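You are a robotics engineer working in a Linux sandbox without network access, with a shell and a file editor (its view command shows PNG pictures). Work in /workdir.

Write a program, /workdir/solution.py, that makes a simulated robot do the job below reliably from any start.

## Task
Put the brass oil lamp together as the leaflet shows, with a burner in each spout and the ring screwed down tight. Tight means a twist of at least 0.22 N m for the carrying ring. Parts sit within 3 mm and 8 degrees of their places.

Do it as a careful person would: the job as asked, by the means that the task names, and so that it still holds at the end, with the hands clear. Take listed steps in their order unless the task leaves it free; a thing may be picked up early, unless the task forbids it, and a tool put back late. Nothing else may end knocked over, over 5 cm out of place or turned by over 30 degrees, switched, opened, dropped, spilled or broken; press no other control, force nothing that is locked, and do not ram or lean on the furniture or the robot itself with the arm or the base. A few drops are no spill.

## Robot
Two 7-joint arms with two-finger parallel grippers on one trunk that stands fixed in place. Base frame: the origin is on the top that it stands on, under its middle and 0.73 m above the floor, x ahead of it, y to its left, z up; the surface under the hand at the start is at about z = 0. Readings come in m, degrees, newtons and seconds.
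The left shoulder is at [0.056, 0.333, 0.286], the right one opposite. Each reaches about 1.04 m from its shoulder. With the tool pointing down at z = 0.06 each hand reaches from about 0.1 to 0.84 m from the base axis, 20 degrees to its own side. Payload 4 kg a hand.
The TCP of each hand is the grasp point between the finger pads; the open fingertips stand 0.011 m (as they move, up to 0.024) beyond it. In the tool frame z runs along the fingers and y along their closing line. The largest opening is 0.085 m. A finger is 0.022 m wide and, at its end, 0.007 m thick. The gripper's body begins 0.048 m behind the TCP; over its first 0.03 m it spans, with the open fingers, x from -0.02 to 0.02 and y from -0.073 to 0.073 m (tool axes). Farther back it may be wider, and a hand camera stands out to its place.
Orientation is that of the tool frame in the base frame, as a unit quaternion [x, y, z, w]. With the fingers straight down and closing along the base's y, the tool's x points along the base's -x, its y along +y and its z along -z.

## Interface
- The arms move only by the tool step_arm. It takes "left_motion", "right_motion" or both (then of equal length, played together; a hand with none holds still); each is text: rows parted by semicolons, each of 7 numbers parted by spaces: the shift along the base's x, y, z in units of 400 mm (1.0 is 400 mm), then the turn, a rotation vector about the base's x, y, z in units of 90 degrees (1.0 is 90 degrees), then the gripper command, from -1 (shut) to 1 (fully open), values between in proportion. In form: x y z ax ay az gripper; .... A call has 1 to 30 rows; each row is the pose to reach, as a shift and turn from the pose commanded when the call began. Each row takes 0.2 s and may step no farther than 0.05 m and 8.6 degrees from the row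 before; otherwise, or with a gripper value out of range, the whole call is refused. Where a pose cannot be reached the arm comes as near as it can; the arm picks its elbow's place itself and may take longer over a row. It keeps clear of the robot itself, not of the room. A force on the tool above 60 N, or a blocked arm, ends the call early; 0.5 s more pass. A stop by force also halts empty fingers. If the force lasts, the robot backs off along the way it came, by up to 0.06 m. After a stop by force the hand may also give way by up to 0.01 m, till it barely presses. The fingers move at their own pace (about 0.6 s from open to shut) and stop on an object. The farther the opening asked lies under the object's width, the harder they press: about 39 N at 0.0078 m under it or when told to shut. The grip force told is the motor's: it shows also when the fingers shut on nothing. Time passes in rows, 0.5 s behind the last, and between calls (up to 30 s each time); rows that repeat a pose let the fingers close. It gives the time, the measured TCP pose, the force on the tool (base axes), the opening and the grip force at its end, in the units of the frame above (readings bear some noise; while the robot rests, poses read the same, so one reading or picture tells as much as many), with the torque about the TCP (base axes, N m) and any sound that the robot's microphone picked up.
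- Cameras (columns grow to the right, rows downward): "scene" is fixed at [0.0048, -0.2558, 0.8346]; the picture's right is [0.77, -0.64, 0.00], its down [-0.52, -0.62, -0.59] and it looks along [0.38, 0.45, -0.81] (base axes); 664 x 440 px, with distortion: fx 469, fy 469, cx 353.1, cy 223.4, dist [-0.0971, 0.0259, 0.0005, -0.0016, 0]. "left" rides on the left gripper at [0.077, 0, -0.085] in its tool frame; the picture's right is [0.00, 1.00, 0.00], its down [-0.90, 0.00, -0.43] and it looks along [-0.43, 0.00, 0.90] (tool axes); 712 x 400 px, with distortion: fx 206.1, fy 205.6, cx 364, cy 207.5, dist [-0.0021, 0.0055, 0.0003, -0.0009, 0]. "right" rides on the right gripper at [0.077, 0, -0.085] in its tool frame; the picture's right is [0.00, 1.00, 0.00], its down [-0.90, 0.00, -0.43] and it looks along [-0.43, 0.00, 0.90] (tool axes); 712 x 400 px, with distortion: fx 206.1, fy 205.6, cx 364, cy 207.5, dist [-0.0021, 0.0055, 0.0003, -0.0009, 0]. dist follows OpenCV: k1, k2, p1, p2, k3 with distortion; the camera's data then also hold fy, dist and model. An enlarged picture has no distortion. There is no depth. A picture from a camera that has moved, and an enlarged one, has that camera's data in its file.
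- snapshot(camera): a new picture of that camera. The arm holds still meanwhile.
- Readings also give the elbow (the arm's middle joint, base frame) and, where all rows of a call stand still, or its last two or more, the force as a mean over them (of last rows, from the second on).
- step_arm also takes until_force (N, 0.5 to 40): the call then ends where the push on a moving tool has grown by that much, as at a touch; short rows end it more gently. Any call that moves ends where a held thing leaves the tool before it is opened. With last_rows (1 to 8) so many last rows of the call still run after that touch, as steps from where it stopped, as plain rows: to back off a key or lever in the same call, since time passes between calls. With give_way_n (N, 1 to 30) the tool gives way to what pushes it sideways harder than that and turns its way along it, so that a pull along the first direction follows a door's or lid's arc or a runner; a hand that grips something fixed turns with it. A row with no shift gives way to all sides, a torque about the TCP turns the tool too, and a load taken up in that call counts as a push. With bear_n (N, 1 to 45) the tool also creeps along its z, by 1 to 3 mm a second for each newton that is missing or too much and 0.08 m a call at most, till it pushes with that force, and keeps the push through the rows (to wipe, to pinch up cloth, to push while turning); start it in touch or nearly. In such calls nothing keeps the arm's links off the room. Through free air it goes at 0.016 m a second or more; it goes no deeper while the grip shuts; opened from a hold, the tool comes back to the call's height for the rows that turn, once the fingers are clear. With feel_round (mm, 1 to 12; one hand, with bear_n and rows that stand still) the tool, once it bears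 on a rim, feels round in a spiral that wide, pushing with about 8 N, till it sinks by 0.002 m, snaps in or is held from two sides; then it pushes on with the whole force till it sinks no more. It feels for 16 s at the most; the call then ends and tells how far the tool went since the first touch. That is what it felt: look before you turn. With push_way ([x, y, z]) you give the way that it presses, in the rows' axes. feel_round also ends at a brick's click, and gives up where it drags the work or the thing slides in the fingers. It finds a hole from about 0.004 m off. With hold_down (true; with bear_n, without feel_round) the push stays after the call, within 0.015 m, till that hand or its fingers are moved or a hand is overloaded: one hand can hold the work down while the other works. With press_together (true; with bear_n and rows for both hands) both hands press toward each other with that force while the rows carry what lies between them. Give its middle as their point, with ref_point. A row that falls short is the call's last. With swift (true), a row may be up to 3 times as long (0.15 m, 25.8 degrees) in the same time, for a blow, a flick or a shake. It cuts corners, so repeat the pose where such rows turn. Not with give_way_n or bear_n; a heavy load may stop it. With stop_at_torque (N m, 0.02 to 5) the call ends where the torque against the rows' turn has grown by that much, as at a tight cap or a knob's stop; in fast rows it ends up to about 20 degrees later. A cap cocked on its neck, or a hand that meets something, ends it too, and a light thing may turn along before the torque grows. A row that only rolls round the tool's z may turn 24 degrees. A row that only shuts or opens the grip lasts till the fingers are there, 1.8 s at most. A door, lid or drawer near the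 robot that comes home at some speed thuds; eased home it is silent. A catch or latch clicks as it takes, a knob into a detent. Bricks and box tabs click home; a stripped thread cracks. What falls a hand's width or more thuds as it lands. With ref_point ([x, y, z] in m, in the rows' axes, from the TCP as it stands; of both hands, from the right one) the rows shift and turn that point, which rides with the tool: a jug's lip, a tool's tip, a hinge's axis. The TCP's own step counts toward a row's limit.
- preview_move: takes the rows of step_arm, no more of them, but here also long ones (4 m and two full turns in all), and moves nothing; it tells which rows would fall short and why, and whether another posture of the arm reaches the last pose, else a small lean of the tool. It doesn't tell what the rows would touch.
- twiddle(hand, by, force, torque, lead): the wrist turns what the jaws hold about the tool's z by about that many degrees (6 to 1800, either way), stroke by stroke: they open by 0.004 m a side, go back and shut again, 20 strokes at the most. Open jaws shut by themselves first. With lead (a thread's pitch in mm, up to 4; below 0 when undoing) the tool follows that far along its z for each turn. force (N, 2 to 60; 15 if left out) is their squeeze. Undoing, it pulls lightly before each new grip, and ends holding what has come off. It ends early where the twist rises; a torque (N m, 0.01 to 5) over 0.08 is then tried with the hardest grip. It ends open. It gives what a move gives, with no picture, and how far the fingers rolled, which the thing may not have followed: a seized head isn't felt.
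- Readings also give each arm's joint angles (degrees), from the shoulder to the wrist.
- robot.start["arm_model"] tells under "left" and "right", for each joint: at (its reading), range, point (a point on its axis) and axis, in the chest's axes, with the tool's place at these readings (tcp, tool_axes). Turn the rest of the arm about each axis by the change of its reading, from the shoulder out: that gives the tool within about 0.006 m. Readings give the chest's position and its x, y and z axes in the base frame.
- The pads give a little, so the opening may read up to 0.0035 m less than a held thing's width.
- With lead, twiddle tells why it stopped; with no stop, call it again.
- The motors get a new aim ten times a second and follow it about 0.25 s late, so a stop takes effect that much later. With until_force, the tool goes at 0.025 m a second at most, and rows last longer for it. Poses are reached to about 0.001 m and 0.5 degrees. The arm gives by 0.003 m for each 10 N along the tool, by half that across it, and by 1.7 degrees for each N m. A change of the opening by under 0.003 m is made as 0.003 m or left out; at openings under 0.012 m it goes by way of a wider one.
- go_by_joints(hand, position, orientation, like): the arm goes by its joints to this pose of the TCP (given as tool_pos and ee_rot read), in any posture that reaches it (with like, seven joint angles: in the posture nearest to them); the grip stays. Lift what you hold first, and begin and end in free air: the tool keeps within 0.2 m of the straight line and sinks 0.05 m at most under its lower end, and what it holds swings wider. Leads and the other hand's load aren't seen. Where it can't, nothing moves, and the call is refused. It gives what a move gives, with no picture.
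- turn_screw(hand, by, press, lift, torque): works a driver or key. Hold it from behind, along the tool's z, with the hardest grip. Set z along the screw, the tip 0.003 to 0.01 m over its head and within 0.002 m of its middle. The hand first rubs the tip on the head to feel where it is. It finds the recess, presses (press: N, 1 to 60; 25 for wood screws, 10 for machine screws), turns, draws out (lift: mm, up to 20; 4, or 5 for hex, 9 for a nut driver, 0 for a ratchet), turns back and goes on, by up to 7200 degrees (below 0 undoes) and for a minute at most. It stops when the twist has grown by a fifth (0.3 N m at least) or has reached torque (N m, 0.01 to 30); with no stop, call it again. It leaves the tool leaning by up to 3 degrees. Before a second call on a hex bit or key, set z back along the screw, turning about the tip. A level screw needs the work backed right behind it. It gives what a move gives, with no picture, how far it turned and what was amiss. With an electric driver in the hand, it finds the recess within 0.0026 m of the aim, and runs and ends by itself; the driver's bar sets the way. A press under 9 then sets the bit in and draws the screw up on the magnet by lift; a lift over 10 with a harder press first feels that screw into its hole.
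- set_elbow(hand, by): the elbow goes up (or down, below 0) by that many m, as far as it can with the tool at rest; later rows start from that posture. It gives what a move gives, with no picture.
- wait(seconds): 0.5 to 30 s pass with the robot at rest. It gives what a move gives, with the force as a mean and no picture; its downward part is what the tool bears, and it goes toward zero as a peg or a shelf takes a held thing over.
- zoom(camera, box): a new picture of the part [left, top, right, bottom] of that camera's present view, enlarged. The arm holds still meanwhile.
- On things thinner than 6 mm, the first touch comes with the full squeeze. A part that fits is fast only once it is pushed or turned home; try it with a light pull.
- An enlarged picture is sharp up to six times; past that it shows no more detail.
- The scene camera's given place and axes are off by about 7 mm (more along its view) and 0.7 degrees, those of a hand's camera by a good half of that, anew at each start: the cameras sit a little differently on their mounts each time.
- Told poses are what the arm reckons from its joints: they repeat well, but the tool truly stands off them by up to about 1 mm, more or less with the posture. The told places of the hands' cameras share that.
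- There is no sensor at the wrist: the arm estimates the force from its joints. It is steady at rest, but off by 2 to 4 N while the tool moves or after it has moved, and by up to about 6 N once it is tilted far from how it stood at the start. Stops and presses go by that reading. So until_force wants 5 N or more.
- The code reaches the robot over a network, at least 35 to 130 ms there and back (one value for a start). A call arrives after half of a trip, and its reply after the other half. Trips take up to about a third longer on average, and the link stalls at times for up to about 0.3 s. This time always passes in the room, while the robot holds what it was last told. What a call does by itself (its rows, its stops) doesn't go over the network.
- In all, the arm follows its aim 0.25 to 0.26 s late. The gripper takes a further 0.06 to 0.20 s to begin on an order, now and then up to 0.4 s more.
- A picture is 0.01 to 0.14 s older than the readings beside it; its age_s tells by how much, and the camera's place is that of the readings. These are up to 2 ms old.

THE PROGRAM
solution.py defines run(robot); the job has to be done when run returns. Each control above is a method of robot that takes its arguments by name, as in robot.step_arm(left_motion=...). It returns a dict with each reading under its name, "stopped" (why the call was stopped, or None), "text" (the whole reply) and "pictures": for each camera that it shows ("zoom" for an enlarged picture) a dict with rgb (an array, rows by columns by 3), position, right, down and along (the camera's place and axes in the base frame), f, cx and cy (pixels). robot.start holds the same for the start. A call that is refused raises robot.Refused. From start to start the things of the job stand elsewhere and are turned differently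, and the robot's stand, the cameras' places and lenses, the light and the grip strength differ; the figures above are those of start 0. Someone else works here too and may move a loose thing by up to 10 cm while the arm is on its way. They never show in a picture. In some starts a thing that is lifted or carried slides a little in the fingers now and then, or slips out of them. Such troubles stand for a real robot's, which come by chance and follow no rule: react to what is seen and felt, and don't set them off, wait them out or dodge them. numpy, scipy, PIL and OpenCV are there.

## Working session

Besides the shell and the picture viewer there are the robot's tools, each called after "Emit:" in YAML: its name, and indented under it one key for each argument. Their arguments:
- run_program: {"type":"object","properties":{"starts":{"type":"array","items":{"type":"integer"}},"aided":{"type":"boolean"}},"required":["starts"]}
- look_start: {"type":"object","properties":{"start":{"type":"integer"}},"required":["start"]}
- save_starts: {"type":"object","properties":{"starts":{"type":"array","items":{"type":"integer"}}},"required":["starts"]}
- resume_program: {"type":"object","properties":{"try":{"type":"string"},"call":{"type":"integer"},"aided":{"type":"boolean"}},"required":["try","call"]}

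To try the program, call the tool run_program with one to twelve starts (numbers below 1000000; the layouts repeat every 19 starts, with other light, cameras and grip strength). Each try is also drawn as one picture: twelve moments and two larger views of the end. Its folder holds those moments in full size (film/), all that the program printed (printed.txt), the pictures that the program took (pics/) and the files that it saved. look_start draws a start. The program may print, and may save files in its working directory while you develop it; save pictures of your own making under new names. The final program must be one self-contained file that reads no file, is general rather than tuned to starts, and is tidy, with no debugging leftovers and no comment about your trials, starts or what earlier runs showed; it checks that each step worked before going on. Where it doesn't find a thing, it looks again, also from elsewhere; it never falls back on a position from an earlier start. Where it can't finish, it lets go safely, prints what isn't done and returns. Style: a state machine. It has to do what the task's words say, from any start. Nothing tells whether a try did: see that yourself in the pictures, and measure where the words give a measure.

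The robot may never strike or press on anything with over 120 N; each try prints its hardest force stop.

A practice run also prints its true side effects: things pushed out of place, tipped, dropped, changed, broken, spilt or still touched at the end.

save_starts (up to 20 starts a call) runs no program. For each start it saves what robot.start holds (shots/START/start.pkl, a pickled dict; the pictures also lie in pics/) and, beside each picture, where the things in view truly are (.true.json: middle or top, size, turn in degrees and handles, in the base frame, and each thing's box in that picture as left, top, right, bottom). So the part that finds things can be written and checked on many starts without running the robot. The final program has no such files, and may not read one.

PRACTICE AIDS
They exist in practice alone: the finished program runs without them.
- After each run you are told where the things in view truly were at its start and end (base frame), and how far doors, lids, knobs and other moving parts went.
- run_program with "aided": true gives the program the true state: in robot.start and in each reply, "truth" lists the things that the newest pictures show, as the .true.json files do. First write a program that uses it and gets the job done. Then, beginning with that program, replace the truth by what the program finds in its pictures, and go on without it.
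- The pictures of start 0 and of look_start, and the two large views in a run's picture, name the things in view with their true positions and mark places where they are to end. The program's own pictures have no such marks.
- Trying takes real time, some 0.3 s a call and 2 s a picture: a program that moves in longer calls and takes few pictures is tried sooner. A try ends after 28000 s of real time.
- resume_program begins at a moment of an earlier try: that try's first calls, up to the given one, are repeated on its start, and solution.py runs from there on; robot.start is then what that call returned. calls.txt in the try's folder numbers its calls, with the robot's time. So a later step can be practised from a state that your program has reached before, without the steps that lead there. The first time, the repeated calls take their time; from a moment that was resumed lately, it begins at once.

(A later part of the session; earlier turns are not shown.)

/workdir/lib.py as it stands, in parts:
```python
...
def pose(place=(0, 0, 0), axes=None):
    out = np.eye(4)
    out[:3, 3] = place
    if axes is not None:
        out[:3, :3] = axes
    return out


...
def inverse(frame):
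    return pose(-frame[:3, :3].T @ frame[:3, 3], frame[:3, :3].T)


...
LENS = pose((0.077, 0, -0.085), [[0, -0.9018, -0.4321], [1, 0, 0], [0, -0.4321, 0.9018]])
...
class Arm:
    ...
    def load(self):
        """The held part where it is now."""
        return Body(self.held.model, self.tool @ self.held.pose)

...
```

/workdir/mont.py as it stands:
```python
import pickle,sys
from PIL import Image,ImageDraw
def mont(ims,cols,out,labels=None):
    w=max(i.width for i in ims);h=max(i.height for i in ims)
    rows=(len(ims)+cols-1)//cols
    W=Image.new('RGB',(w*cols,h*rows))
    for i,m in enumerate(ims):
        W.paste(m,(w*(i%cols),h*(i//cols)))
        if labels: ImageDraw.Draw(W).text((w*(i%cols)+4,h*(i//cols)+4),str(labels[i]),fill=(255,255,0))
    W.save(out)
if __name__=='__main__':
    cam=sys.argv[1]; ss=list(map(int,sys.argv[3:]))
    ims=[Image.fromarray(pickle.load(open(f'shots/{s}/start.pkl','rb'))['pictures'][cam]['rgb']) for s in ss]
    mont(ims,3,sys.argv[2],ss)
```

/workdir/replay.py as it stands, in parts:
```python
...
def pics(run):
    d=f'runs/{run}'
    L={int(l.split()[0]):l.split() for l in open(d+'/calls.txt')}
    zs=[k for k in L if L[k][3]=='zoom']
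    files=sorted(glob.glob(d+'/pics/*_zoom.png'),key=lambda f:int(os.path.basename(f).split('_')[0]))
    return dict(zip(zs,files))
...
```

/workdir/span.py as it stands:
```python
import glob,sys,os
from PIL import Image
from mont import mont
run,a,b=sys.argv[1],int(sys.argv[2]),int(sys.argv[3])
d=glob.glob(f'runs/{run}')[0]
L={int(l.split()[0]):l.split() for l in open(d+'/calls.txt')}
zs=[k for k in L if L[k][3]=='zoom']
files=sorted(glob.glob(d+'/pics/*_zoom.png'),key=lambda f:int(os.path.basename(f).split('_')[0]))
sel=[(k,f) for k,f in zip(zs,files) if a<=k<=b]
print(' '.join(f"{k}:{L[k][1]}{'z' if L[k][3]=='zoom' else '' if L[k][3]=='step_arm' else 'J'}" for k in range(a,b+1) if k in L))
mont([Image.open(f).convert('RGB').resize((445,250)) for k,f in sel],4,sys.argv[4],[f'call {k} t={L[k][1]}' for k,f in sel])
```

View /workdir/runs/054_start119/film.png

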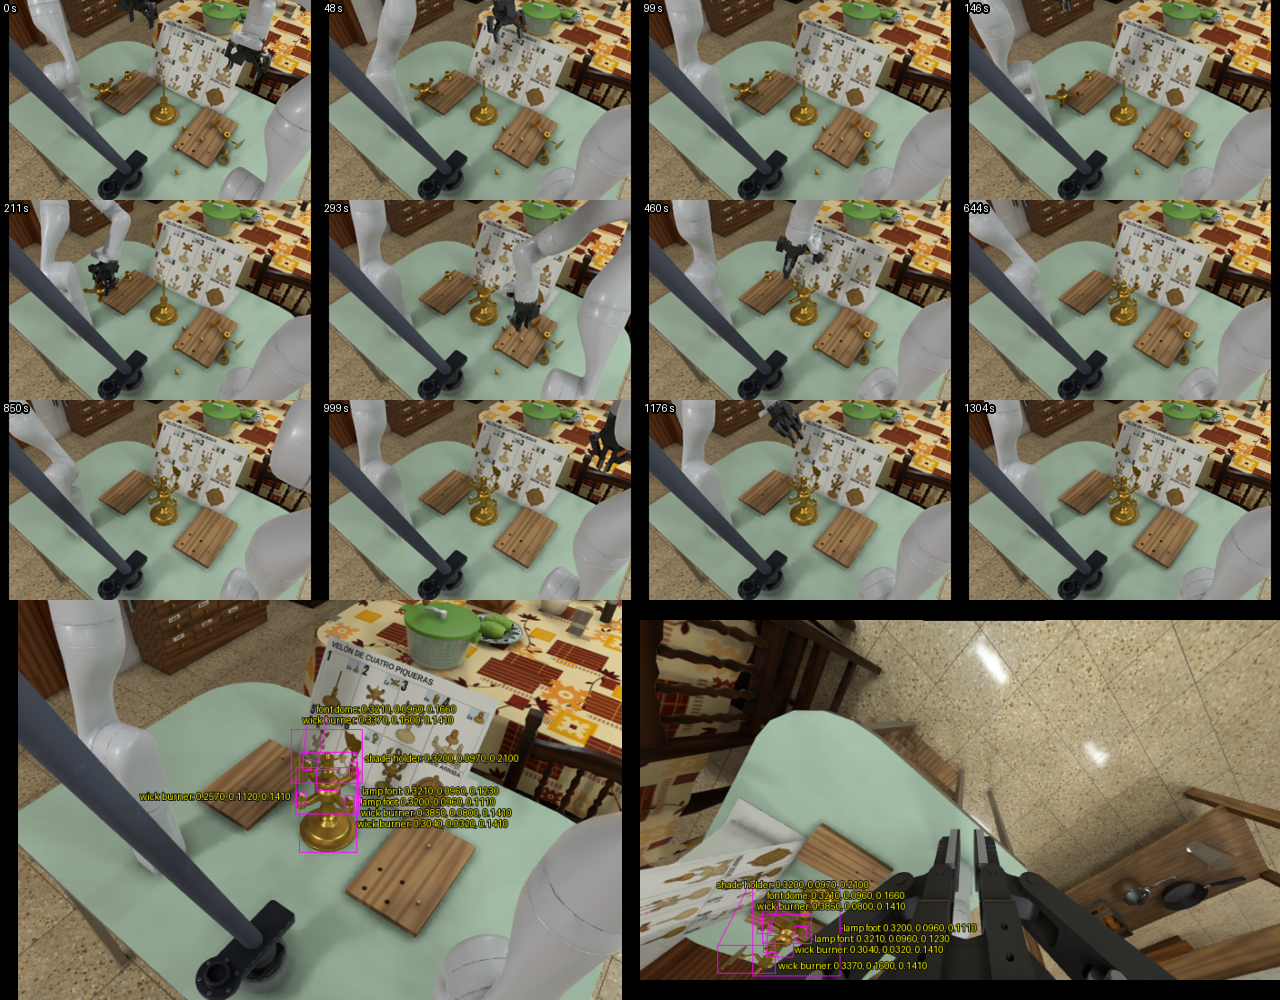

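```bash
cd /workdir && export PYTHONPATH=$PYTHONPATH:/workdir; python3 span.py 054_start119 432 476 /tmp/s1.png; python3 - <<'EOF'
from replay import *
P=pics('054_start119')
for k in P:
    if 432<=k<=476:
        p=json.load(open(P[k][:-3]+'json')); c=pose(p['position'],Rotation.from_matrix(np.array([p[a] for a in('right','down','along')]).T).as_matrix()); t=c@inverse(LENS)
        print(k,t[:3,3]*1e3,'z axis',t[:3,2],'y axis',t[:3,1])
EOF
```

```text
432:743.5 433:744.2 434:744.3z 435:745.5 436:750.3 437:751.9 438:754.4 439:757.3 440:757.4z 441:759.9 442:760.0z 443:766.7 444:768.3 445:768.3z 446:770.3 447:770.4z 448:775.3 449:775.4z 450:777.5 451:777.6z 452:779.8 453:779.8z 454:781.6 455:781.6z 456:801.7 457:804.7 458:816.3J 459:819.1 460:819.2z 461:821.2 462:821.3z 463:823.0 464:824.8 465:826.6 466:829.0 467:829.0z 468:833.7 469:834.9 470:837.4 471:839.0 472:840.0 473:850.3J 474:851.8 475:851.8z 476:851.9z
434 [320.73  96.43 228.35] z axis [ 0.1  -0.07 -0.99] y axis [-0.61 -0.8  -0.01]
440 [442.87  33.26 316.03] z axis [ 0.    0.42 -0.91] y axis [-1.  0. -0.]
442 [200.01  34.29 315.59] z axis [-0.    0.42 -0.91] y axis [-1. -0.  0.]
445 [185.46  90.04 434.98] z axis [-0.  0. -1.] y axis [ 0.87  0.49 -0.  ]
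447 [185.26  89.31 316.22] z axis [ 0.21 -0.37 -0.91] y axis [ 0.87  0.5  -0.  ]
449 [ 349.56 -256.49  315.68] z axis [-0.21 -0.36 -0.91] y axis [ 0.87 -0.5  -0.  ]
451 [ 349.1  -256.21  118.15] z axis [-0.21 -0.37 -0.91] y axis [ 0.87 -0.5  -0.  ]
453 [ 217.37 -179.89  198.62] z axis [-0.21 -0.37 -0.91] y axis [ 0.87 -0.5  -0.  ]
455 [ 217.33 -179.97  117.76] z axis [-0.21 -0.36 -0.91] y axis [ 0.86 -0.5   0.  ]
460 [ 295.23 -279.82   66.89] z axis [-0.15  0.78 -0.61] y axis [0.95 0.29 0.13]
462 [ 289.51 -247.73   43.92] z axis [-0.16  0.78 -0.61] y axis [0.94 0.3  0.14]
467 [ 284.57 -224.66   60.15] z axis [-0.16  0.78 -0.6 ] y axis [0.95 0.3  0.13]
475 [ 325.62 -321.05  418.5 ] z axis [ 0. -0. -1.] y axis [ 0.01 -1.    0.  ]
476 [ 325.62 -321.05  418.5 ] z axis [ 0. -0. -1.] y axis [ 0.01 -1.    0.  ]
```

View /tmp/s1.png

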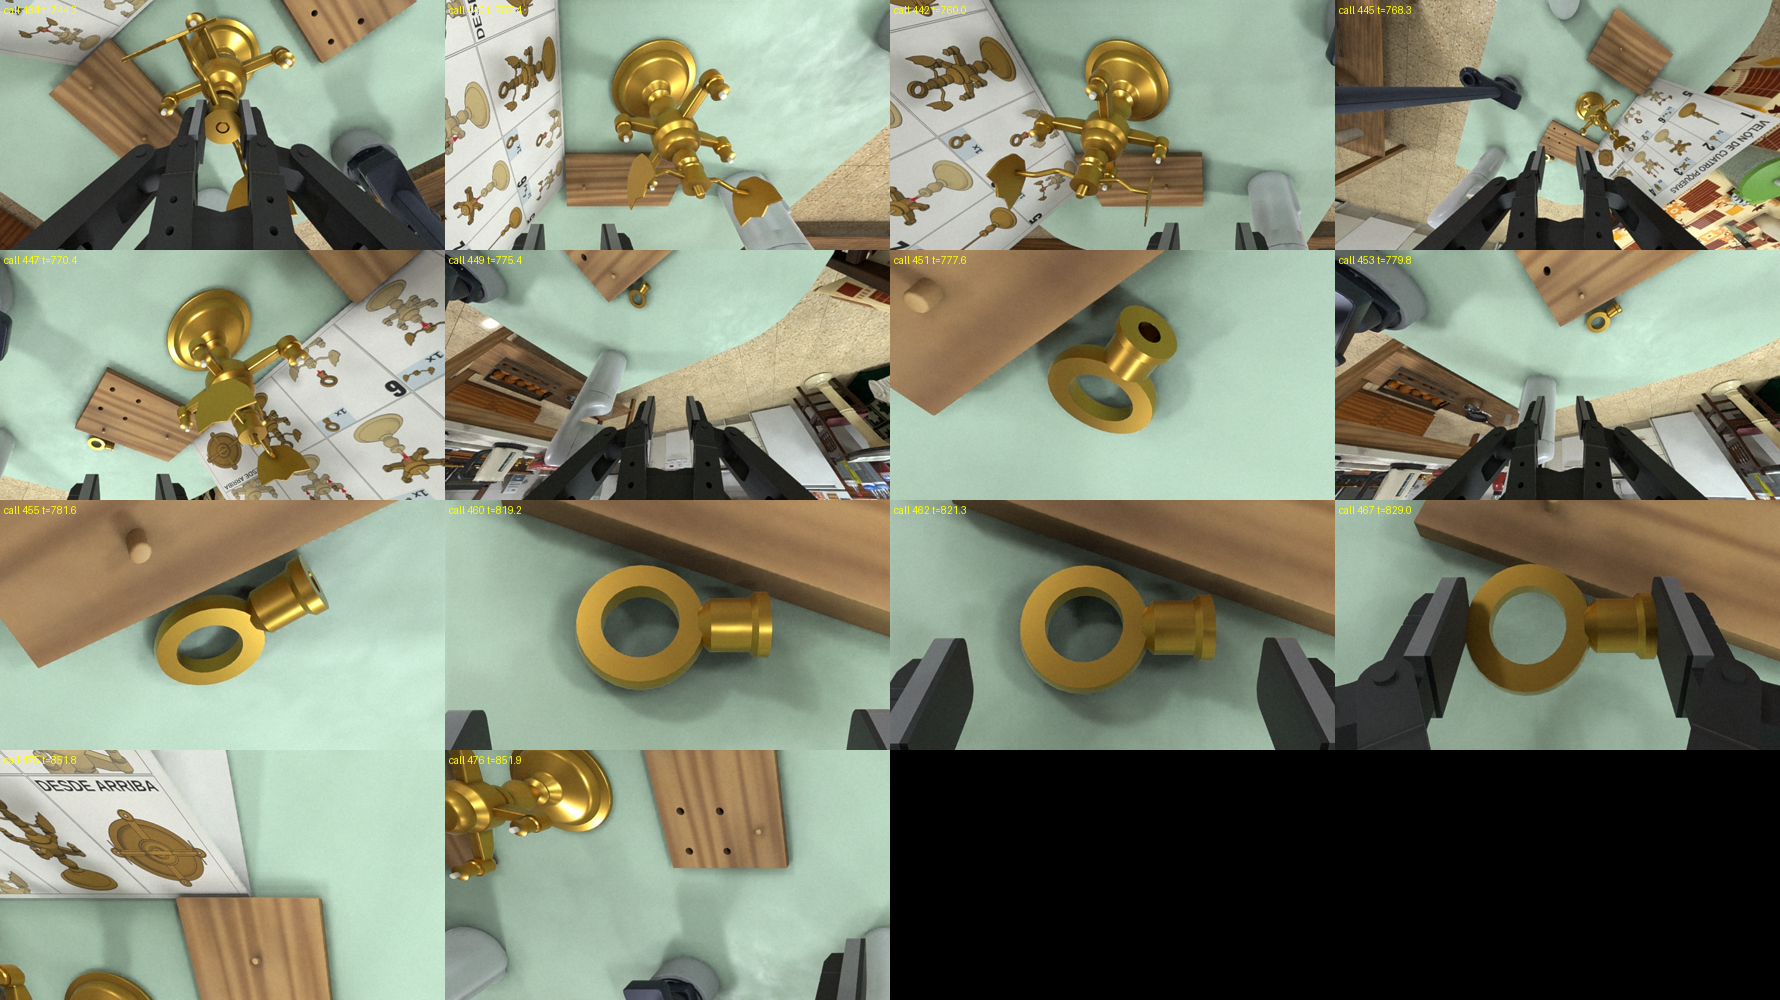

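```bash
cd /workdir && cat > solution.py <<'EOF'
def show(r):
    print(r["text"][:1500])
    for t in r.get("truth") or []:
        if "ring" in t["name"]: print(t["name"], t["centre"], t.get("tilt"))
def run(robot):
    show(robot.start)
    for k in range(3):
        r = robot.snapshot(camera="scene")
        print(r["time_s"], [(t["centre"], t.get("tilt")) for t in r.get("truth") or [] if "ring" in t["name"]])
        robot.wait(seconds=0.5)
EOF
```

```text
(no output)
```

Emit:
resume_program:
  try: "054_start119"
  call: 468
  aided: true

```text
start 119: the program crashed; ended at 834 s after 1 calls; force stops 0; side effects: none; picture: runs/055_start119/film.png
truly, at the start (base frame, m): lamp foot middle [0.32, 0.096, 0.111], turned 17.0 degrees; lamp font middle [0.248, 0.384, 0.039], turned 106.0 degrees; wick burner middle [0.201, -0.048, 0.017], turned 178.0 degrees; wick burner middle [0.125, -0.111, 0.017], turned 176.0 degrees; wick burner middle [0.298, -0.022, 0.017], turned 92.0 degrees; wick burner middle [0.29, -0.11, 0.023], turned -90.0 degrees; font dome middle [0.387, 0.368, 0.036], turned -32.0 degrees; shade holder middle [0.363, -0.183, 0.04], turned -107.0 degrees; carrying ring middle [0.284, -0.218, 0.008], turned -73.0 degrees; burner board middle [0.335, -0.11, 0.013], turned -90.0 degrees; lamp leaflet middle [0.556, 0.1, 0.133], turned -90.0 degrees; pegged board middle [0.335, 0.31, 0.013], turned -90.0 degrees
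truly, at the end (base frame, m): lamp foot middle [0.32, 0.096, 0.111], turned 17.0 degrees; lamp font middle [0.321, 0.096, 0.123], turned 166.0 degrees; wick burner middle [0.304, 0.032, 0.141], turned -163.0 degrees; wick burner middle [0.337, 0.16, 0.141], turned -121.0 degrees; wick burner middle [0.257, 0.112, 0.141], turned 129.0 degrees; wick burner middle [0.385, 0.08, 0.141], turned -130.0 degrees; font dome middle [0.321, 0.096, 0.166], turned -125.0 degrees; shade holder middle [0.32, 0.097, 0.21], turned -14.0 degrees; carrying ring middle [0.674, -0.316, 0.032], turned 9.0 degrees; burner board middle [0.335, -0.11, 0.013], turned -90.0 degrees
time_s: 833.7
left_tool_pos: [0.2998, 0.6197, 0.379]
left_ee_rot: [0.924, 0.382, -0.001, 0.003]
left_contact_force: [-2.3, 2.2, 0.8]
left_ft_torque: [-0.31, -0.31, 0.13]
left_width: 0.0328
left_gripper_force: 0.1
left_joint angles: [69.9, -23.6, 95.1, 85.4, 23.1, 92.3, -18.3]
left_elbow: [0.0161, 0.4869, 0.6739]
right_tool_pos: [0.3576, -0.3, 0.2967]
right_ee_rot: [0.68, 0.587, 0.376, -0.228]
right_contact_force: [-1.5, -0.3, 2.2]
right_ft_torque: [-0.28, 0.12, -0.1]
right_width: 0.0
right_gripper_force: 16.4
right_joint angles: [-37.1, 9.5, 6.2, 123.4, 132.7, -80.6, -32.2]
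right_elbow: [0.112, -0.3761, 0.7009]
right joints allow a turn about the tool's z of: [140.0, -210.0]
chest position: [0.0001, -0.0002, 0.2858]
chest axes: [[1.0, 0.0, 0.0], [0.0, 1.0, 0.0], [0.0, 0.0, 1.0]]
heard: thud
stopped in row 12 (right hand): the held thing left the tool; the commanded pose is now the measured one
carrying ring [0.64, -0.328, 0.048] 75
Traceback (most recent call last):
  File "solution.py", line 9, in run
    print(r["time_s"], [(t["centre"], t.get("tilt")) for t in r.get("truth") or [] if "ring" in t["name"]])
          ~^^^^^^^^^^
KeyError: 'time_s'
```

```bash
cd /workdir && cp solution.py probe.py && cp final_2.py solution.py && md5sum solution.py && ls -d runs/055* && ls runs/055*/ runs/055*/pics runs/055*/film | tail -50
```

```text
0328d52e28122c6be4702c4f778b892e  solution.py
runs/055_start119
runs/055_start119/:
calls.txt
film
film.png
pics
printed.txt
solution.py

runs/055_start119/film:
00_0s.png
01_29s.png
02_74s.png
03_112s.png
04_146s.png
05_211s.png
06_263s.png
07_367s.png
08_460s.png
09_575s.png
10_802s.png
11_834s.png

runs/055_start119/pics:
518_scene.json
518_scene.png
```

```bash
cd /workdir && md5sum solution.py final_2.py final.py && ls && ls runs | tail -20 && wc -l solution.py src/*
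```

```text
0328d52e28122c6be4702c4f778b892e  solution.py
0328d52e28122c6be4702c4f778b892e  final_2.py
0328d52e28122c6be4702c4f778b892e  final.py
before.py
build.sh
bundle.py
dev.py
dup.py
ed.py
fake.py
final.py
final_1.py
final_2.py
final_pre.py
ikfit.py
inhand.py
inhand2.py
inhand3.py
inhand4.py
inhand5.py
inhand6.py
inhand7.py
inhand8.py
inhand9.py
lg
lib.py
lib_old.py
mk.sh
mont.py
p1.py
p2.py
p3.py
p4.py
p5.py
p6.py
pics
probe.py
rect.py
replay.py
resurveys.py
runs
shapefit.py
shots
solution.py
span.py
src
src_030
src_033
src_034
src_037
src_038
src_039
src_040
src_043
src_048
src_049
src_050
src_051pre
src_final1
src_final2
start0
synth.py
t1.py
t10.py
t11.py
t12.py
t13.py
t14.py
t2.py
t3.py
t4.py
t5.py
t6.py
t7.py
t8.py
t9.py
tab.py
tidy.py
tplan.py
tr.py
tsearch.py
unused.py
vw.py
051_start107
051_start108
052_start109
052_start110
052_start111
052_start112
052_start113
052_start114
052_start115
053_start107
053_start109
053_start110
053_start113
054_start116
054_start117
054_start118
054_start119
054_start120
054_start121
055_start119
  2387 solution.py
    23 src/e1.py
    27 src/e2.py
    14 src/e3.py
    35 src/e4.py
    18 src/e5.py
    29 src/e6.py
    36 src/e7.py
    25 src/e8.py
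    31 src/e9.py
   101 src/exp_base.py
   289 src/m1_geometry.py
    60 src/m2_models.py
   406 src/m3_vision.py
   564 src/m4_arms.py
   222 src/m5_grips.py
   304 src/m6_cell.py
   572 src/m7_job.py
    84 src/m9_dev.py
     4 src/main_dev.py
    13 src/main_exp.py
    45 src/main_jolt.py
    27 src/main_watch.py
    21 src/x1.py
    20 src/x2.py
    35 src/x3.py
    28 src/x4.py
    15 src/x5.py
    37 src/x6.py
  5472 total
```

```bash
cd /workdir && export PYTHONPATH=$PYTHONPATH:/workdir && cat src/m7_job.py
```

```text
# ---------------------------------------------------------------- the job

TOUCH = 7.0
MOST_SLIDE = 15 * MM
PRELOAD, SINK = 1.5 * MM, 0.7 * MM
STAR = [np.eye(4)] + [pose(carry(turn("z", 153 * k), (reach * MM, 0, 0))) for k, reach in enumerate(np.linspace(2.3, 5, 12))]
STROKES = [np.zeros(3), *through(STAR, line, 2.4 * MM)[:, :3, 3]]
MOST_TROUBLES, MOST_STEPS = 14, 400
EASY, HARD = 12, 28
RING_OPENING, RING_PINCH, RIM = 0.056, 5.5 * MM, 7.6 * MM
PITCH = 1.25 * MM
FREE_TURN, MOST_TURN = 1380, 2900
TIGHT = 0.22


class State(Enum):
    CLEAR = auto()      # both arms out of the way
    SURVEY = auto()     # find the lamp, the furniture and the loose parts
    CHOOSE = auto()     # take the leaflet's next step and measure its part
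    PLAN = auto()       # a grip that leads to the lamp, or to a handier place on the table
    PICK = auto()       # grip the part, lift it and see how it sits
    AIM = auto()        # carry it above its seat and measure both
    INSERT = auto()     # lower it by feel
    RELEASE = auto()    # let go and see that it sits right
    TAKE_RING = auto()  # grip the ring again on the rod
    SCREW = auto()      # one quick stroke
    TIGHTEN = auto()    # small steps until the twist is high enough
    CHECK = auto()      # look at the finished lamp and take the hands away
    RECOVER = auto()    # after any trouble: draw back and look again
    SET_DOWN = auto()   # lay a badly held part on the table
    GIVE_UP = auto()    # let go safely and tell what is not done
    DONE = auto()


class Job:
    """The state machine.  Each state is the method of its name, which gives the next state or raises Trouble."""

    def __init__(self, robot):
        self.cell = Cell(robot)
        self.arm = self.part = self.move = None
        self.views = []
        self.onto_lamp = self.tight = False
        self.troubles, self.tries, self.detours, self.dead_ends = [], 0, 0, 0
        self.ring_turned, self.twists = 0.0, [0.0] * 3

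    def run(self, state=State.CLEAR):
        steps = 0
        while state is not State.DONE:
            steps += 1
            if steps > MOST_STEPS or len(self.troubles) >= MOST_TROUBLES:
                state = State.GIVE_UP
            TAG[0] = state.name; log("==", state.name); checkpoint(self, state)
            try:
                state = getattr(self, state.name.lower())()
            except self.mishaps as trouble:
                log("TROUBLE", repr(trouble))
                self.troubles.append(f"{state.name.lower()}: {trouble}")
                state = State.RECOVER
                if STOP: return

    @property
    def mishaps(self):
        """What can end a state early: a failed check, a refused call, a fit that has no solution."""
        return Trouble, self.cell.robot.Refused, ValueError

    @property
    def holding(self):
        return self.arm is not None and self.arm.held is not None

    @property
    def screwing(self):
        return self.onto_lamp and self.part.model is RING

    # ---- finding the next part and a way to move it

    def clear(self):
        self.cell.park_both()
        return State.SURVEY

    def survey(self):
        if self.holding:
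            self.cell.find_lamp(self.arm)
            return State.AIM
        self.cell.survey()
        return State.CHOOSE

    def choose(self):
        """Takes the leaflet's next step; of the burners, the one that lies most awkwardly."""
        if not self.cell.unmounted():
            return State.CHECK if self.tight else State.TAKE_RING
        model = self.cell.unmounted()[0]
        parts = [body for body in self.cell.loose if body.model is model]
        if not parts:
            raise Trouble(f"no {model.name} is to be seen")
        self.part = max(parts, key=lambda body: tilt_of(body.pose) + 60 * len(self.troubles) * self.cell.rng.random())
        self.views = self.cell.inspect(self.part)
        return State.PLAN

    def plan_move(self, part, holds, seats, limit, caution=1.0):
        return plan_move(part, holds, seats, self.cell.obstacles(self.part), self.cell.arms, limit, caution, self.cell.rng)

    def ways(self):
        """Holds and seats to try in turn: the lamp; a free spot, upright; lying handily for the next grip; lying anyhow."""
        cell, part = self.cell, self.part
        holds, tilt = HOLDS[part.model], tilt_of(part.pose)
        yield [SCREW_HOLD] if part.model is RING else holds, cell.seats(part.model, part)
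        upright = cell.table_seats(part, 0)
        yield holds, upright
        lying = cell.table_seats(part, tilt if tilt < 135 else 90)
        onward = [seat.pose for seat in cell.seats(part.model, part)]
        if part.model is RING:
            onward = [end for seat in upright[:1] for end in seat.spun(np.array([0, 60, 120]))]
        backward = [plan for end in onward if (plan := self.plan_move(Body(part.model, end), holds, lying, EASY))]
        yield holds, [Seat(plan.seat.pose, folds=1) for plan in sorted(backward, key=lambda plan: plan.cost)[:2]]
        yield holds, lying

    def best_way(self, caution, limit):
        """Takes the first way that is easy, or else the least hard.  Detours count for more the more there have been."""
        self.move = None
        for k, (holds, seats) in enumerate(self.ways()):
            detour = 5 * (k + 2 * self.detours) if self.move else 0
            move = self.plan_move(self.part, holds, seats, limit - detour, caution) if limit > detour else None
            if move:
                self.move, self.onto_lamp, limit = move, k == 0, move.cost
            if limit < EASY:
                break
        return self.move

    def plan(self):
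        """For a part that lies hemmed in, the margins are narrowed; after a dead end, the fingers may graze things."""
        attempts = [(1, HARD), (0.55, HARD), (0.3, HARD + 20 * min(self.dead_ends, 2))]
        if not any(self.best_way(*attempt) for attempt in attempts):
            self.dead_ends += 1
            raise Trouble(f"no way to grip the {self.part.model.name}")
        log("plan", self.part.model.name, self.onto_lamp, self.move.hand, "%.1f" % self.move.cost, self.move.seat.pose[:3, 3] * 1e3, round(tilt_of(self.move.seat.pose)))
        return State.PICK

    # ---- moving it

    def pick(self):
        cell, part, width = self.cell, self.part, self.move.width
        arm = self.arm = cell.use(self.move.hand)
        arm.set_opening(width + 2 * self.move.play)

        def behind(distance):
            return part.pose @ self.move.grip @ pose((0, 0, -distance))

        try:
            arm.travel(behind(STAND_OFF), [behind(0), shifted(behind(0), UP * LIFT[part.model])])
        except NoRoute:
            log("   no route")
            arm.setbacks.append(behind(0))
            return State.PLAN
        for nearer in (0.03, 0.012):
            self.views.append(arm.look(part.middle, part.model.radius + 0.008))
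            cell.follow_part(part, self.views)
            if misfit(part, Body(part.model, self.move.origin)) > 3 * MM:
                return State.PLAN
            arm.move(behind(nearer))
        self.reach_round(behind(0))
        log("   at grip", fmt(inverse(behind(0)) @ arm.tool), arm.reading("contact_force"))
        arm.set_opening(0)
        log("   shut", arm.width, arm.reading("gripper_force"), arm.reading("contact_force"), fmt(inverse(behind(0)) @ arm.tool))
        if not -5 * MM < arm.width - width < 4 * MM:
            raise Trouble(f"the fingers did not get round the {part.model.name}")
        cell.loose.remove(part)
        cell.handled.add(part.model)
        arm.held, arm.held_width, self.tries = Body(part.model, inverse(self.move.grip)), arm.width, 0
        start = arm.tool
        arm.follow([shifted(start, UP * LIFT[part.model] * share) for share in (0.06, 0.15, 0.3, 0.5, 0.75, 0.9, 1, 1, 1)])
        if not self.holds_well():
            self.lay_down()
            raise Trouble(f"the {part.model.name} did not sit well in the fingers")
        return State.AIM

    def reach_round(self, grip):
        """Slides the open fingers round the part; a little higher where they graze something."""
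        arm = self.arm
        for raised in (0, 2 * MM, 4 * MM):
            goal = shifted(grip, UP * raised)
            if not arm.follow([*line(arm.tool, goal, 2.5 * MM), goal], until_force=TOUCH):
                return
            nearly = apart(arm.tool, goal)[0] < 2.5 * MM
            arm.move(shifted(arm.tool, UP * 1.5 * MM))
            if nearly:
                return
        raise Trouble(f"the fingers met something on their way to the {self.part.model.name}")

    def see_load(self):
        """Measures how the part sits between the fingers; tells whether it could be made out."""
        arm, load = self.arm, self.arm.load
        view = arm.look(load.middle, load.model.radius + 0.008, 0.01 * MM)
        view.blockers.pop()
        pinch = pose(carry(load.pose, self.move.pinch), arm.tool[:3, :3])
        seen, agrees = fit_load(view, load, pinch, self.cell.rng)
        log("   in hand", load.model.name, "%.2f" % agrees, fmt(inverse(pinch) @ seen.pose @ inverse(load.pose) @ pinch), arm.width)
        if agrees > LOST:
            arm.held.pose = inverse(arm.tool) @ seen.pose
        return agrees > LOST

    def holds_well(self):
        """Whether the part shows between the fingers, not far from where they took it."""
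        pinch, planned = self.move.pinch, inverse(self.move.grip)
        return self.see_load() and np.linalg.norm(carry(self.arm.held.pose, pinch) - carry(planned, pinch)) < MOST_SLIDE

    def tool_above_seat(self, height):
        return shifted(self.move.seat.pose @ inverse(self.arm.held.pose), UP * height)

    def height(self):
        """How high the held part is above its seat."""
        return self.arm.load.pose[2, 3] - self.move.seat.pose[2, 3]

    def sighting_poses(self, hover, feature):
        """Poses beside the hover pose from which the camera sees the feature past the load, in the order to visit."""
        arm, spot = self.arm, feature.mean(0)
        offsets = np.array([(x, y, z) for x in np.linspace(-0.1, 0.1, 9) for y in np.linspace(-0.1, 0.1, 9) for z in (0, 0.03)])
        stands = np.array([shifted(hover, offset) for offset in offsets])
        ways = unit((stands @ LENS)[:, :3, 3] - spot)
        costs = (10 * np.array([1 - arm.share_seen(stand, feature) for stand in stands]) + 20 * np.linalg.norm(offsets, axis=1)
                 + np.minimum(strain_along(arm.hand, stands[:, None]).min(1), 30) - 2 * np.linalg.norm(ways[:, :2], axis=1))
        balls, obstacles, chosen = arm.balls(), arm.obstacles(), [hover]
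        least = min(clearance(hover[None], balls, obstacles)[0] - 2 * MM, 0.012)
        for _ in range(2):
            costs += 6 * ramp(ways @ unit((chosen[0] @ LENS)[:3, 3] - spot), 0.75, 1)
            chosen.insert(0, next(stand for stand in stands[np.argsort(costs)] if all(
                clearance(line(other, stand, 0.01), balls, obstacles).min() > least for other in chosen)))
        return chosen

    def open_seats(self):
        """Seats to try in turn for the held part: those on the lamp; or the planned spot if it is still free, then others."""
        cell, model, spot = self.cell, self.part.model, self.move.seat
        if not self.onto_lamp:
            if min(body.distance(carry(spot.pose, model.sparse)).min() for body in cell.things()) > 0.01:
                yield [spot]
            yield cell.table_seats(self.part, tilt_of(spot.pose))
        elif model is cell.unmounted()[0]:
            yield cell.seats(model)

    def hover_pose(self):
        return self.tool_above_seat(self.move.seat.entry + self.move.seat.hover)

    def carry_to(self, seats):
        """Carries the part above the best seat that it can get to; tells whether it did."""
        arm = self.cell.use(self.arm.hand)
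        for seat, cost in ranked_seats(arm, seats, self.cell.obstacles(), -130 if self.screwing else None):
            log("   seat cost %.1f" % cost, seat.pose[:3, 3] * 1e3)
            if cost < HARD + 5:
                self.move.seat = seat
                with suppress(NoRoute):
                    arm.travel(self.hover_pose(), [self.tool_above_seat(0)])
                    return True
        return False

    def aim(self):
        """Carries the part above its seat, and measures the lamp and the part from there."""
        self.tries += 1
        if self.tries > 5 or not any(self.carry_to(seats) for seats in self.open_seats()):
            return State.SET_DOWN
        cell, arm, seat = self.cell, self.arm, self.move.seat
        hover = self.hover_pose()
        if self.onto_lamp:
            target, views = cell.mounted[0] if self.part.model is BURNER else cell.foot, []
            mouth = seat.pose[:3, 3] + UP * seat.entry
            feature = carry(target.pose, target.model.sparse)
            feature = feature[np.linalg.norm(feature - mouth, axis=1) < 0.018]
            for stand in self.sighting_poses(hover, mouth + (feature - mouth) * 1.5 + UP * 2 * MM):
                arm.move(stand)
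                views.append(arm.look(mouth - UP * 0.02, 0.06))
            seat.pose = cell.follow_lamp(target, views, mouth) @ seat.pose
        if not self.holds_well():
            return State.SET_DOWN
        length, angle = apart(hover, self.hover_pose())
        return State.INSERT if length < 8 * MM and angle < 6 else State.AIM

    def lower(self, height, step):
        """Goes straight down until the part is that high above its seat or touches."""
        if self.height() > height + MM:
            self.arm.slide(shifted(self.arm.tool, UP * (height - self.height())), step, until_force=TOUCH)
            log("   lower", "%.1f -> %.1f" % (height * 1e3, self.height() * 1e3), (self.arm.load.pose - self.move.seat.pose)[:2, 3] * 1e3, self.arm.reading("contact_force"), self.arm.reading("ft_torque"))

    def wiggle(self):
        """Presses a caught part down lightly and strokes it to and fro, ever wider; gives the stroke at which it sank."""
        arm, start = self.arm, self.arm.load.pose
        aim, spun = UP * PRELOAD, 0
        for stroke, spot in enumerate(STROKES):
            spin = 3 * (-1) ** stroke * bool(stroke)
            arm.nudge(spot - aim, spin - spun)
            aim, spun, moved = spot, spin, (arm.load.pose - start)[:3, 3]
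            if moved[2] < -SINK:
                log("      wiggle", stroke, moved * 1e3, arm.reading("contact_force"))
                arm.nudge((moved - aim) * (0.7, 0.7, 0), -spun)
                return stroke
        log("      wiggle failed")
        arm.nudge(UP * PRELOAD - aim, -spun)
        return None

    def note_slide(self, slid):
        """A touch has shown that the part hangs that much lower in the fingers than was thought."""
        self.arm.held.pose = inverse(self.arm.tool) @ shifted(self.arm.load.pose, -UP * slid)

    def feed(self, height, step, enough):
        """Lowers the part towards the height, freeing it where it catches; tells whether it got low enough.

        A part that catches above its guide's entry has slid down in the fingers by that much.
        """
        arm, entry = self.arm, self.move.seat.entry
        for _ in range(4):
            self.lower(height, step)
            before = arm.load.pose
            if self.height() > enough and self.see_load() and self.height() > entry - 4 * MM:
                if np.linalg.norm((arm.load.pose - before)[:2, 3]) > 2 * MM or tilt_of(arm.load.pose) > 3:
                    break
            if self.height() < enough:
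                return True
            slid, stroke = self.height() - entry, self.wiggle()
            if slid > MM and stroke != 0:
                self.note_slide(slid)
            if stroke is None:
                break
        return False

    def slide_down_rod(self):
        """Over the rod's tip, over its shoulder and nearly home, where the part is brought into line."""
        seat = self.move.seat
        shoulder = seat.entry - THREAD_LENGTH
        stages = (shoulder + 3 * MM, 2 * MM), (shoulder - 7 * MM, 1.5 * MM), (10 * MM, 4 * MM)
        if not all(self.feed(height, step, height + 3 * MM) for height, step in stages):
            return False
        if self.see_load() and seat.folds:
            self.arm.nudge(np.zeros(3), (yaw_of(seat.pose) - yaw_of(self.arm.load.pose) + 45) % 90 - 45)
        return True

    def set_on_thread(self):
        """Feels for the rod's tip with the ring's rim; tells whether the ring then went down over it as far as it should."""
        arm, entry = self.arm, self.move.seat.entry
        arm.move(self.tool_above_seat(entry + 5 * MM) @ pose((0, RIM, 0)))
        self.lower(entry - 9 * MM, 0.8 * MM)
        if self.height() < entry - 7.5 * MM:
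            return False
        log("   gauge %.1f" % ((self.height() - entry) * 1e3))
        slid = self.height() - entry
        self.note_slide(slid)
        if slid > 3 * MM and self.see_load():
            self.note_slide(self.height() - entry)
        arm.move(shifted(arm.tool, UP * 3 * MM))
        arm.home_in(self.tool_above_seat(entry + 3 * MM))
        for _ in range(3):
            self.lower(entry - 12 * MM, 0.8 * MM)
            if self.height() < entry - 3.5 * MM or self.wiggle() is None:
                break
        return entry - 10 * MM < self.height() < entry - 3.5 * MM

    def insert(self):
        """Lowers the part until it rests on its seat.  If it sticks, or meets nothing, it is aimed anew."""
        arm, entry = self.arm, self.move.seat.entry
        if self.screwing:
            rests = self.set_on_thread()
        else:
            arm.home_in(self.tool_above_seat(entry + 4 * MM))
            if not self.onto_lamp:
                rests = self.feed(-9 * MM, 1.2 * MM, 12 * MM) and self.height() > -7 * MM
            elif self.part.model is BURNER:
                rests = self.feed(-6 * MM, 0.8 * MM, entry + (self.tries - 4.5) * MM) and self.height() > -4 * MM
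            else:
                rests = self.slide_down_rod() and self.feed(-6 * MM, 0.8 * MM, 13 * MM)
        if rests:
            return self.start_thread() if self.screwing else State.RELEASE
        arm.slide(shifted(arm.tool, UP * (entry + self.move.seat.hover - self.height())), 5 * MM)
        return State.AIM

    def let_go(self):
        arm = self.arm
        self.part.pose, arm.held = arm.load.pose, None
        arm.set_opening(arm.width + 2 * RELEASE)
        arm.back_out(0.06)

    def release(self):
        cell, arm, part = self.cell, self.arm, self.part
        self.let_go()
        part.pose = self.move.seat.pose
        self.detours = 0 if self.onto_lamp else self.detours + 1
        self.move, arm.setbacks = None, []
        if not self.onto_lamp:
            cell.loose.append(part)
            return State.CHOOSE
        cell.mounted.append(part)
        count = len(cell.mounted)
        cell.read_lamp(arm)
        if len(cell.mounted) < count:
            raise Trouble(f"the {part.model.name}, or another part, does not sit right")
        return State.CHOOSE

    # ---- the ring

    def start_thread(self):
        """The ring rests on the rod's thread.  From now on it counts as part of the lamp."""
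        felt, seat = self.arm.load.pose, self.move.seat.pose
        place = (*seat[:2, 3] + np.clip((felt - seat)[:2, 3] / 2, -0.8 * MM, 0.8 * MM), min(felt[2, 3], seat[2, 3] + 6 * MM))
        self.part.pose, self.arm.held = pose(place) @ turn("z", yaw_of(felt)), None
        self.cell.mounted.append(self.part)
        self.move, self.ring_turned = None, 0.0
        return State.SCREW

    def ring_grips(self):
        (ring,) = self.cell.on_lamp(RING)
        return ring.pose @ SCREW_HOLD.grips(np.zeros(2), np.arange(2), np.full(2, 13 * MM), np.zeros(2))

    def take_ring(self):
        """Grips the ring again where it sits on the rod."""
        (ring,) = self.cell.on_lamp(RING)
        arm = self.arm = self.cell.use_for(ring)
        arm.set_opening(RING_OPENING)
        flip = strain_along(arm.hand, self.ring_grips()[:, None]).min(1).argmin()
        arm.travel(shifted(self.ring_grips()[flip], UP * 0.05))
        self.cell.follow_lamp(ring, [arm.look(ring.middle, 0.05)], ring.middle, SEAT_SLACK)
        if arm.slide(self.ring_grips()[flip], 3 * MM, until_force=TOUCH):
            raise Trouble("the fingers did not get round the ring")
        self.grip_ring()
        self.ring_turned = min(self.ring_turned, FREE_TURN)
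        return State.TIGHTEN

    def squeeze(self, force):
        """Shuts the fingers fully if they press with less than this force."""
        if self.arm.reading("gripper_force") < force:
            self.arm.set_opening(0)

    def grip_ring(self):
        """Grips no harder than is needed, so as not to shake the lamp."""
        self.arm.set_opening(RING_PINCH)
        self.squeeze(15)
        log("   regrip", self.arm.reading("contact_force"), self.arm.reading("gripper_force"), self.arm.width)
        if abs(self.arm.width - SCREW_HOLD.width * MM) > 3 * MM:
            raise Trouble("the fingers did not get round the ring")

    def regrip_ring(self):
        """Takes the ring anew, squarely; half a turn farther back if the wrist allows."""
        arm = self.arm
        arm.set_opening(RING_OPENING)
        if arm.wrist > 20:
            arm.follow([arm.tool @ turn("z", -angle) for angle in np.linspace(20, 180, 9)])
        grip = min(self.ring_grips(), key=lambda grip: apart(grip, arm.tool)[1])
        arm.slide(grip)
        arm.move(grip)
        log("   before", self.arm.reading("contact_force"))
        self.grip_ring()

    def turn_ring(self, by, step, **guards):
        """Turns the ring clockwise about its axis."""
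        arm, start, (ring,) = self.arm, self.arm.tool, self.cell.on_lamp(RING)
        axis = pose(ring.pose[:3, 3])
        angles = np.linspace(0, by, int(by / step) + 2)[1:]
        stopped = arm.follow([*axis @ turns("z", -angles) @ inverse(axis) @ start], **guards)
        turned = (yaw_of(start) - yaw_of(arm.tool) + 30) % 360 - 30
        self.ring_turned += turned
        sunk = min(PITCH * turned / 360, self.cell.height_over_seat(ring))
        ring.pose = shifted(ring.pose, -UP * sunk) @ turn("z", -turned)
        log("   turned %.0f  total %.0f z %.1f wrist %.0f" % (turned, self.ring_turned, arm.tool[2, 3] * 1e3, arm.wrist), arm.reading("contact_force"), arm.reading("ft_torque"), arm.width)
        return stopped

    @property
    def nearly_home(self):
        return -20 < self.ring_turned - FREE_TURN < 200

    def screw(self):
        """One quick stroke; the first is short, and the last ends before the ring is home.

        Pressing on the ring keeps the foot from turning along.
        """
        arm, free = self.arm, FREE_TURN - self.ring_turned
        if self.ring_turned > MOST_TURN:
            raise Trouble("the ring does not draw down")
        if self.ring_turned or arm.wrist > 60:
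            self.regrip_ring()
        if self.nearly_home:
            return State.TIGHTEN
        most = 70 if not self.ring_turned else free if 0 < free < 200 else 200
        if self.turn_ring(min(max(130 - arm.wrist, 30), most), 7, bear_n=12, stop_at_torque=0.3):
            return State.TIGHTEN
        self.twists.append(arm.reading("ft_torque")[2])
        return State.SCREW

    def tighten(self):
        """Goes on in small steps, so that the ring comes home gently.

        The twist is read at rest after each step.  It has to stand well above what is asked twice in a row,
        as its readings are rough; less far above where the ring also pries the fingers apart.
        """
        arm, twists = self.arm, []
        self.squeeze(26)
        arm.follow([arm.tool] * 8, bear_n=19)
        pried = arm.width + 1.2 * MM
        while arm.wrist < 160 and len(twists) < 100:
            if self.turn_ring(3, 2) not in (None, FELL_SHORT):
                raise Trouble("the ring cannot be turned any farther")
            twists.append(arm.reading("ft_torque")[2])
            rise = np.subtract(twists[-2:], np.median((self.twists + twists[:-5])[-25:]))
            log("      rise", rise)
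            if len(twists) > 1 and min(rise) > TIGHT + (0.03 if arm.width > pried else 0.12):
                arm.set_opening(RING_OPENING)
                arm.back_out(0.07)
                self.tight = True
                return State.CHECK
            if len(twists) > 8 and max(rise) < 0.15 and not self.nearly_home:
                break
        self.twists += twists[:-5]
        return State.SCREW

    def check(self):
        cell = self.cell
        cell.read_lamp(cell.active)
        if self.faults():
            raise Trouble("; ".join(self.faults()))
        cell.park_both()
        return State.DONE

    def faults(self):
        """What is not done, as far as is known."""
        cell = self.cell
        faults = [f"a {model.name} is not on the lamp" for model in cell.unmounted()]
        faults += ["the shade holder is not in line with the spouts" for shade in cell.on_lamp(SHADE)
                   if not cell.in_line(shade, 7)]
        faults += ["the ring is not screwed down tight" for ring in cell.on_lamp(RING)
                   if not self.tight or cell.height_over_seat(ring) > 2.5 * MM]
        return faults

    # ---- when something went wrong

    def draw_back(self):
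        """Takes the hand at work away from the table."""
        arm = self.cell.active
        if arm.held is None and arm.tool[2, 3] < 0.3:
            if arm.opening <= RING_PINCH:
                arm.set_opening(arm.width + 2 * RELEASE)
            arm.back_out(0.05)
        arm.rise(HIGH - 0.03)

    def lay_down(self):
        """Lowers the held part where it is, and lets go."""
        self.arm.slide(shifted(self.arm.tool, -UP * (self.arm.load.lowest + 0.03)), 2 * MM, until_force=TOUCH)
        self.let_go()

    def put_down(self):
        """Lays the held part on a free spot of the table."""
        self.onto_lamp = False
        seats = [seat for tilt in (tilt_of(self.part.pose), 0) for seat in self.cell.table_seats(self.part, tilt)]
        self.carry_to([replace(seat, hover=0.04) for seat in seats])
        self.lay_down()

    def recover(self):
        if self.cell.active is None:
            return State.CLEAR
        if self.move and not self.holding:
            self.cell.arms[self.move.hand].setbacks += [end @ self.move.grip for end in (self.move.origin, self.move.seat.pose)]
            self.move = None
        self.draw_back()
        return State.SURVEY

    def set_down(self):
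        self.put_down()
        raise Trouble(f"the {self.part.model.name} had to be put down")

    def give_up(self):
        steps = [self.draw_back] * bool(self.cell.active) + [self.put_down] * self.holding + [self.cell.park_both]
        for step in steps:
            with suppress(*self.mishaps):
                step()
        print("Not done: " + "; ".join(self.faults() or ["the last check"]) + ".")
        if self.troubles:
            print(f"The last trouble was in {self.troubles[-1]}.")
        return State.DONE
```

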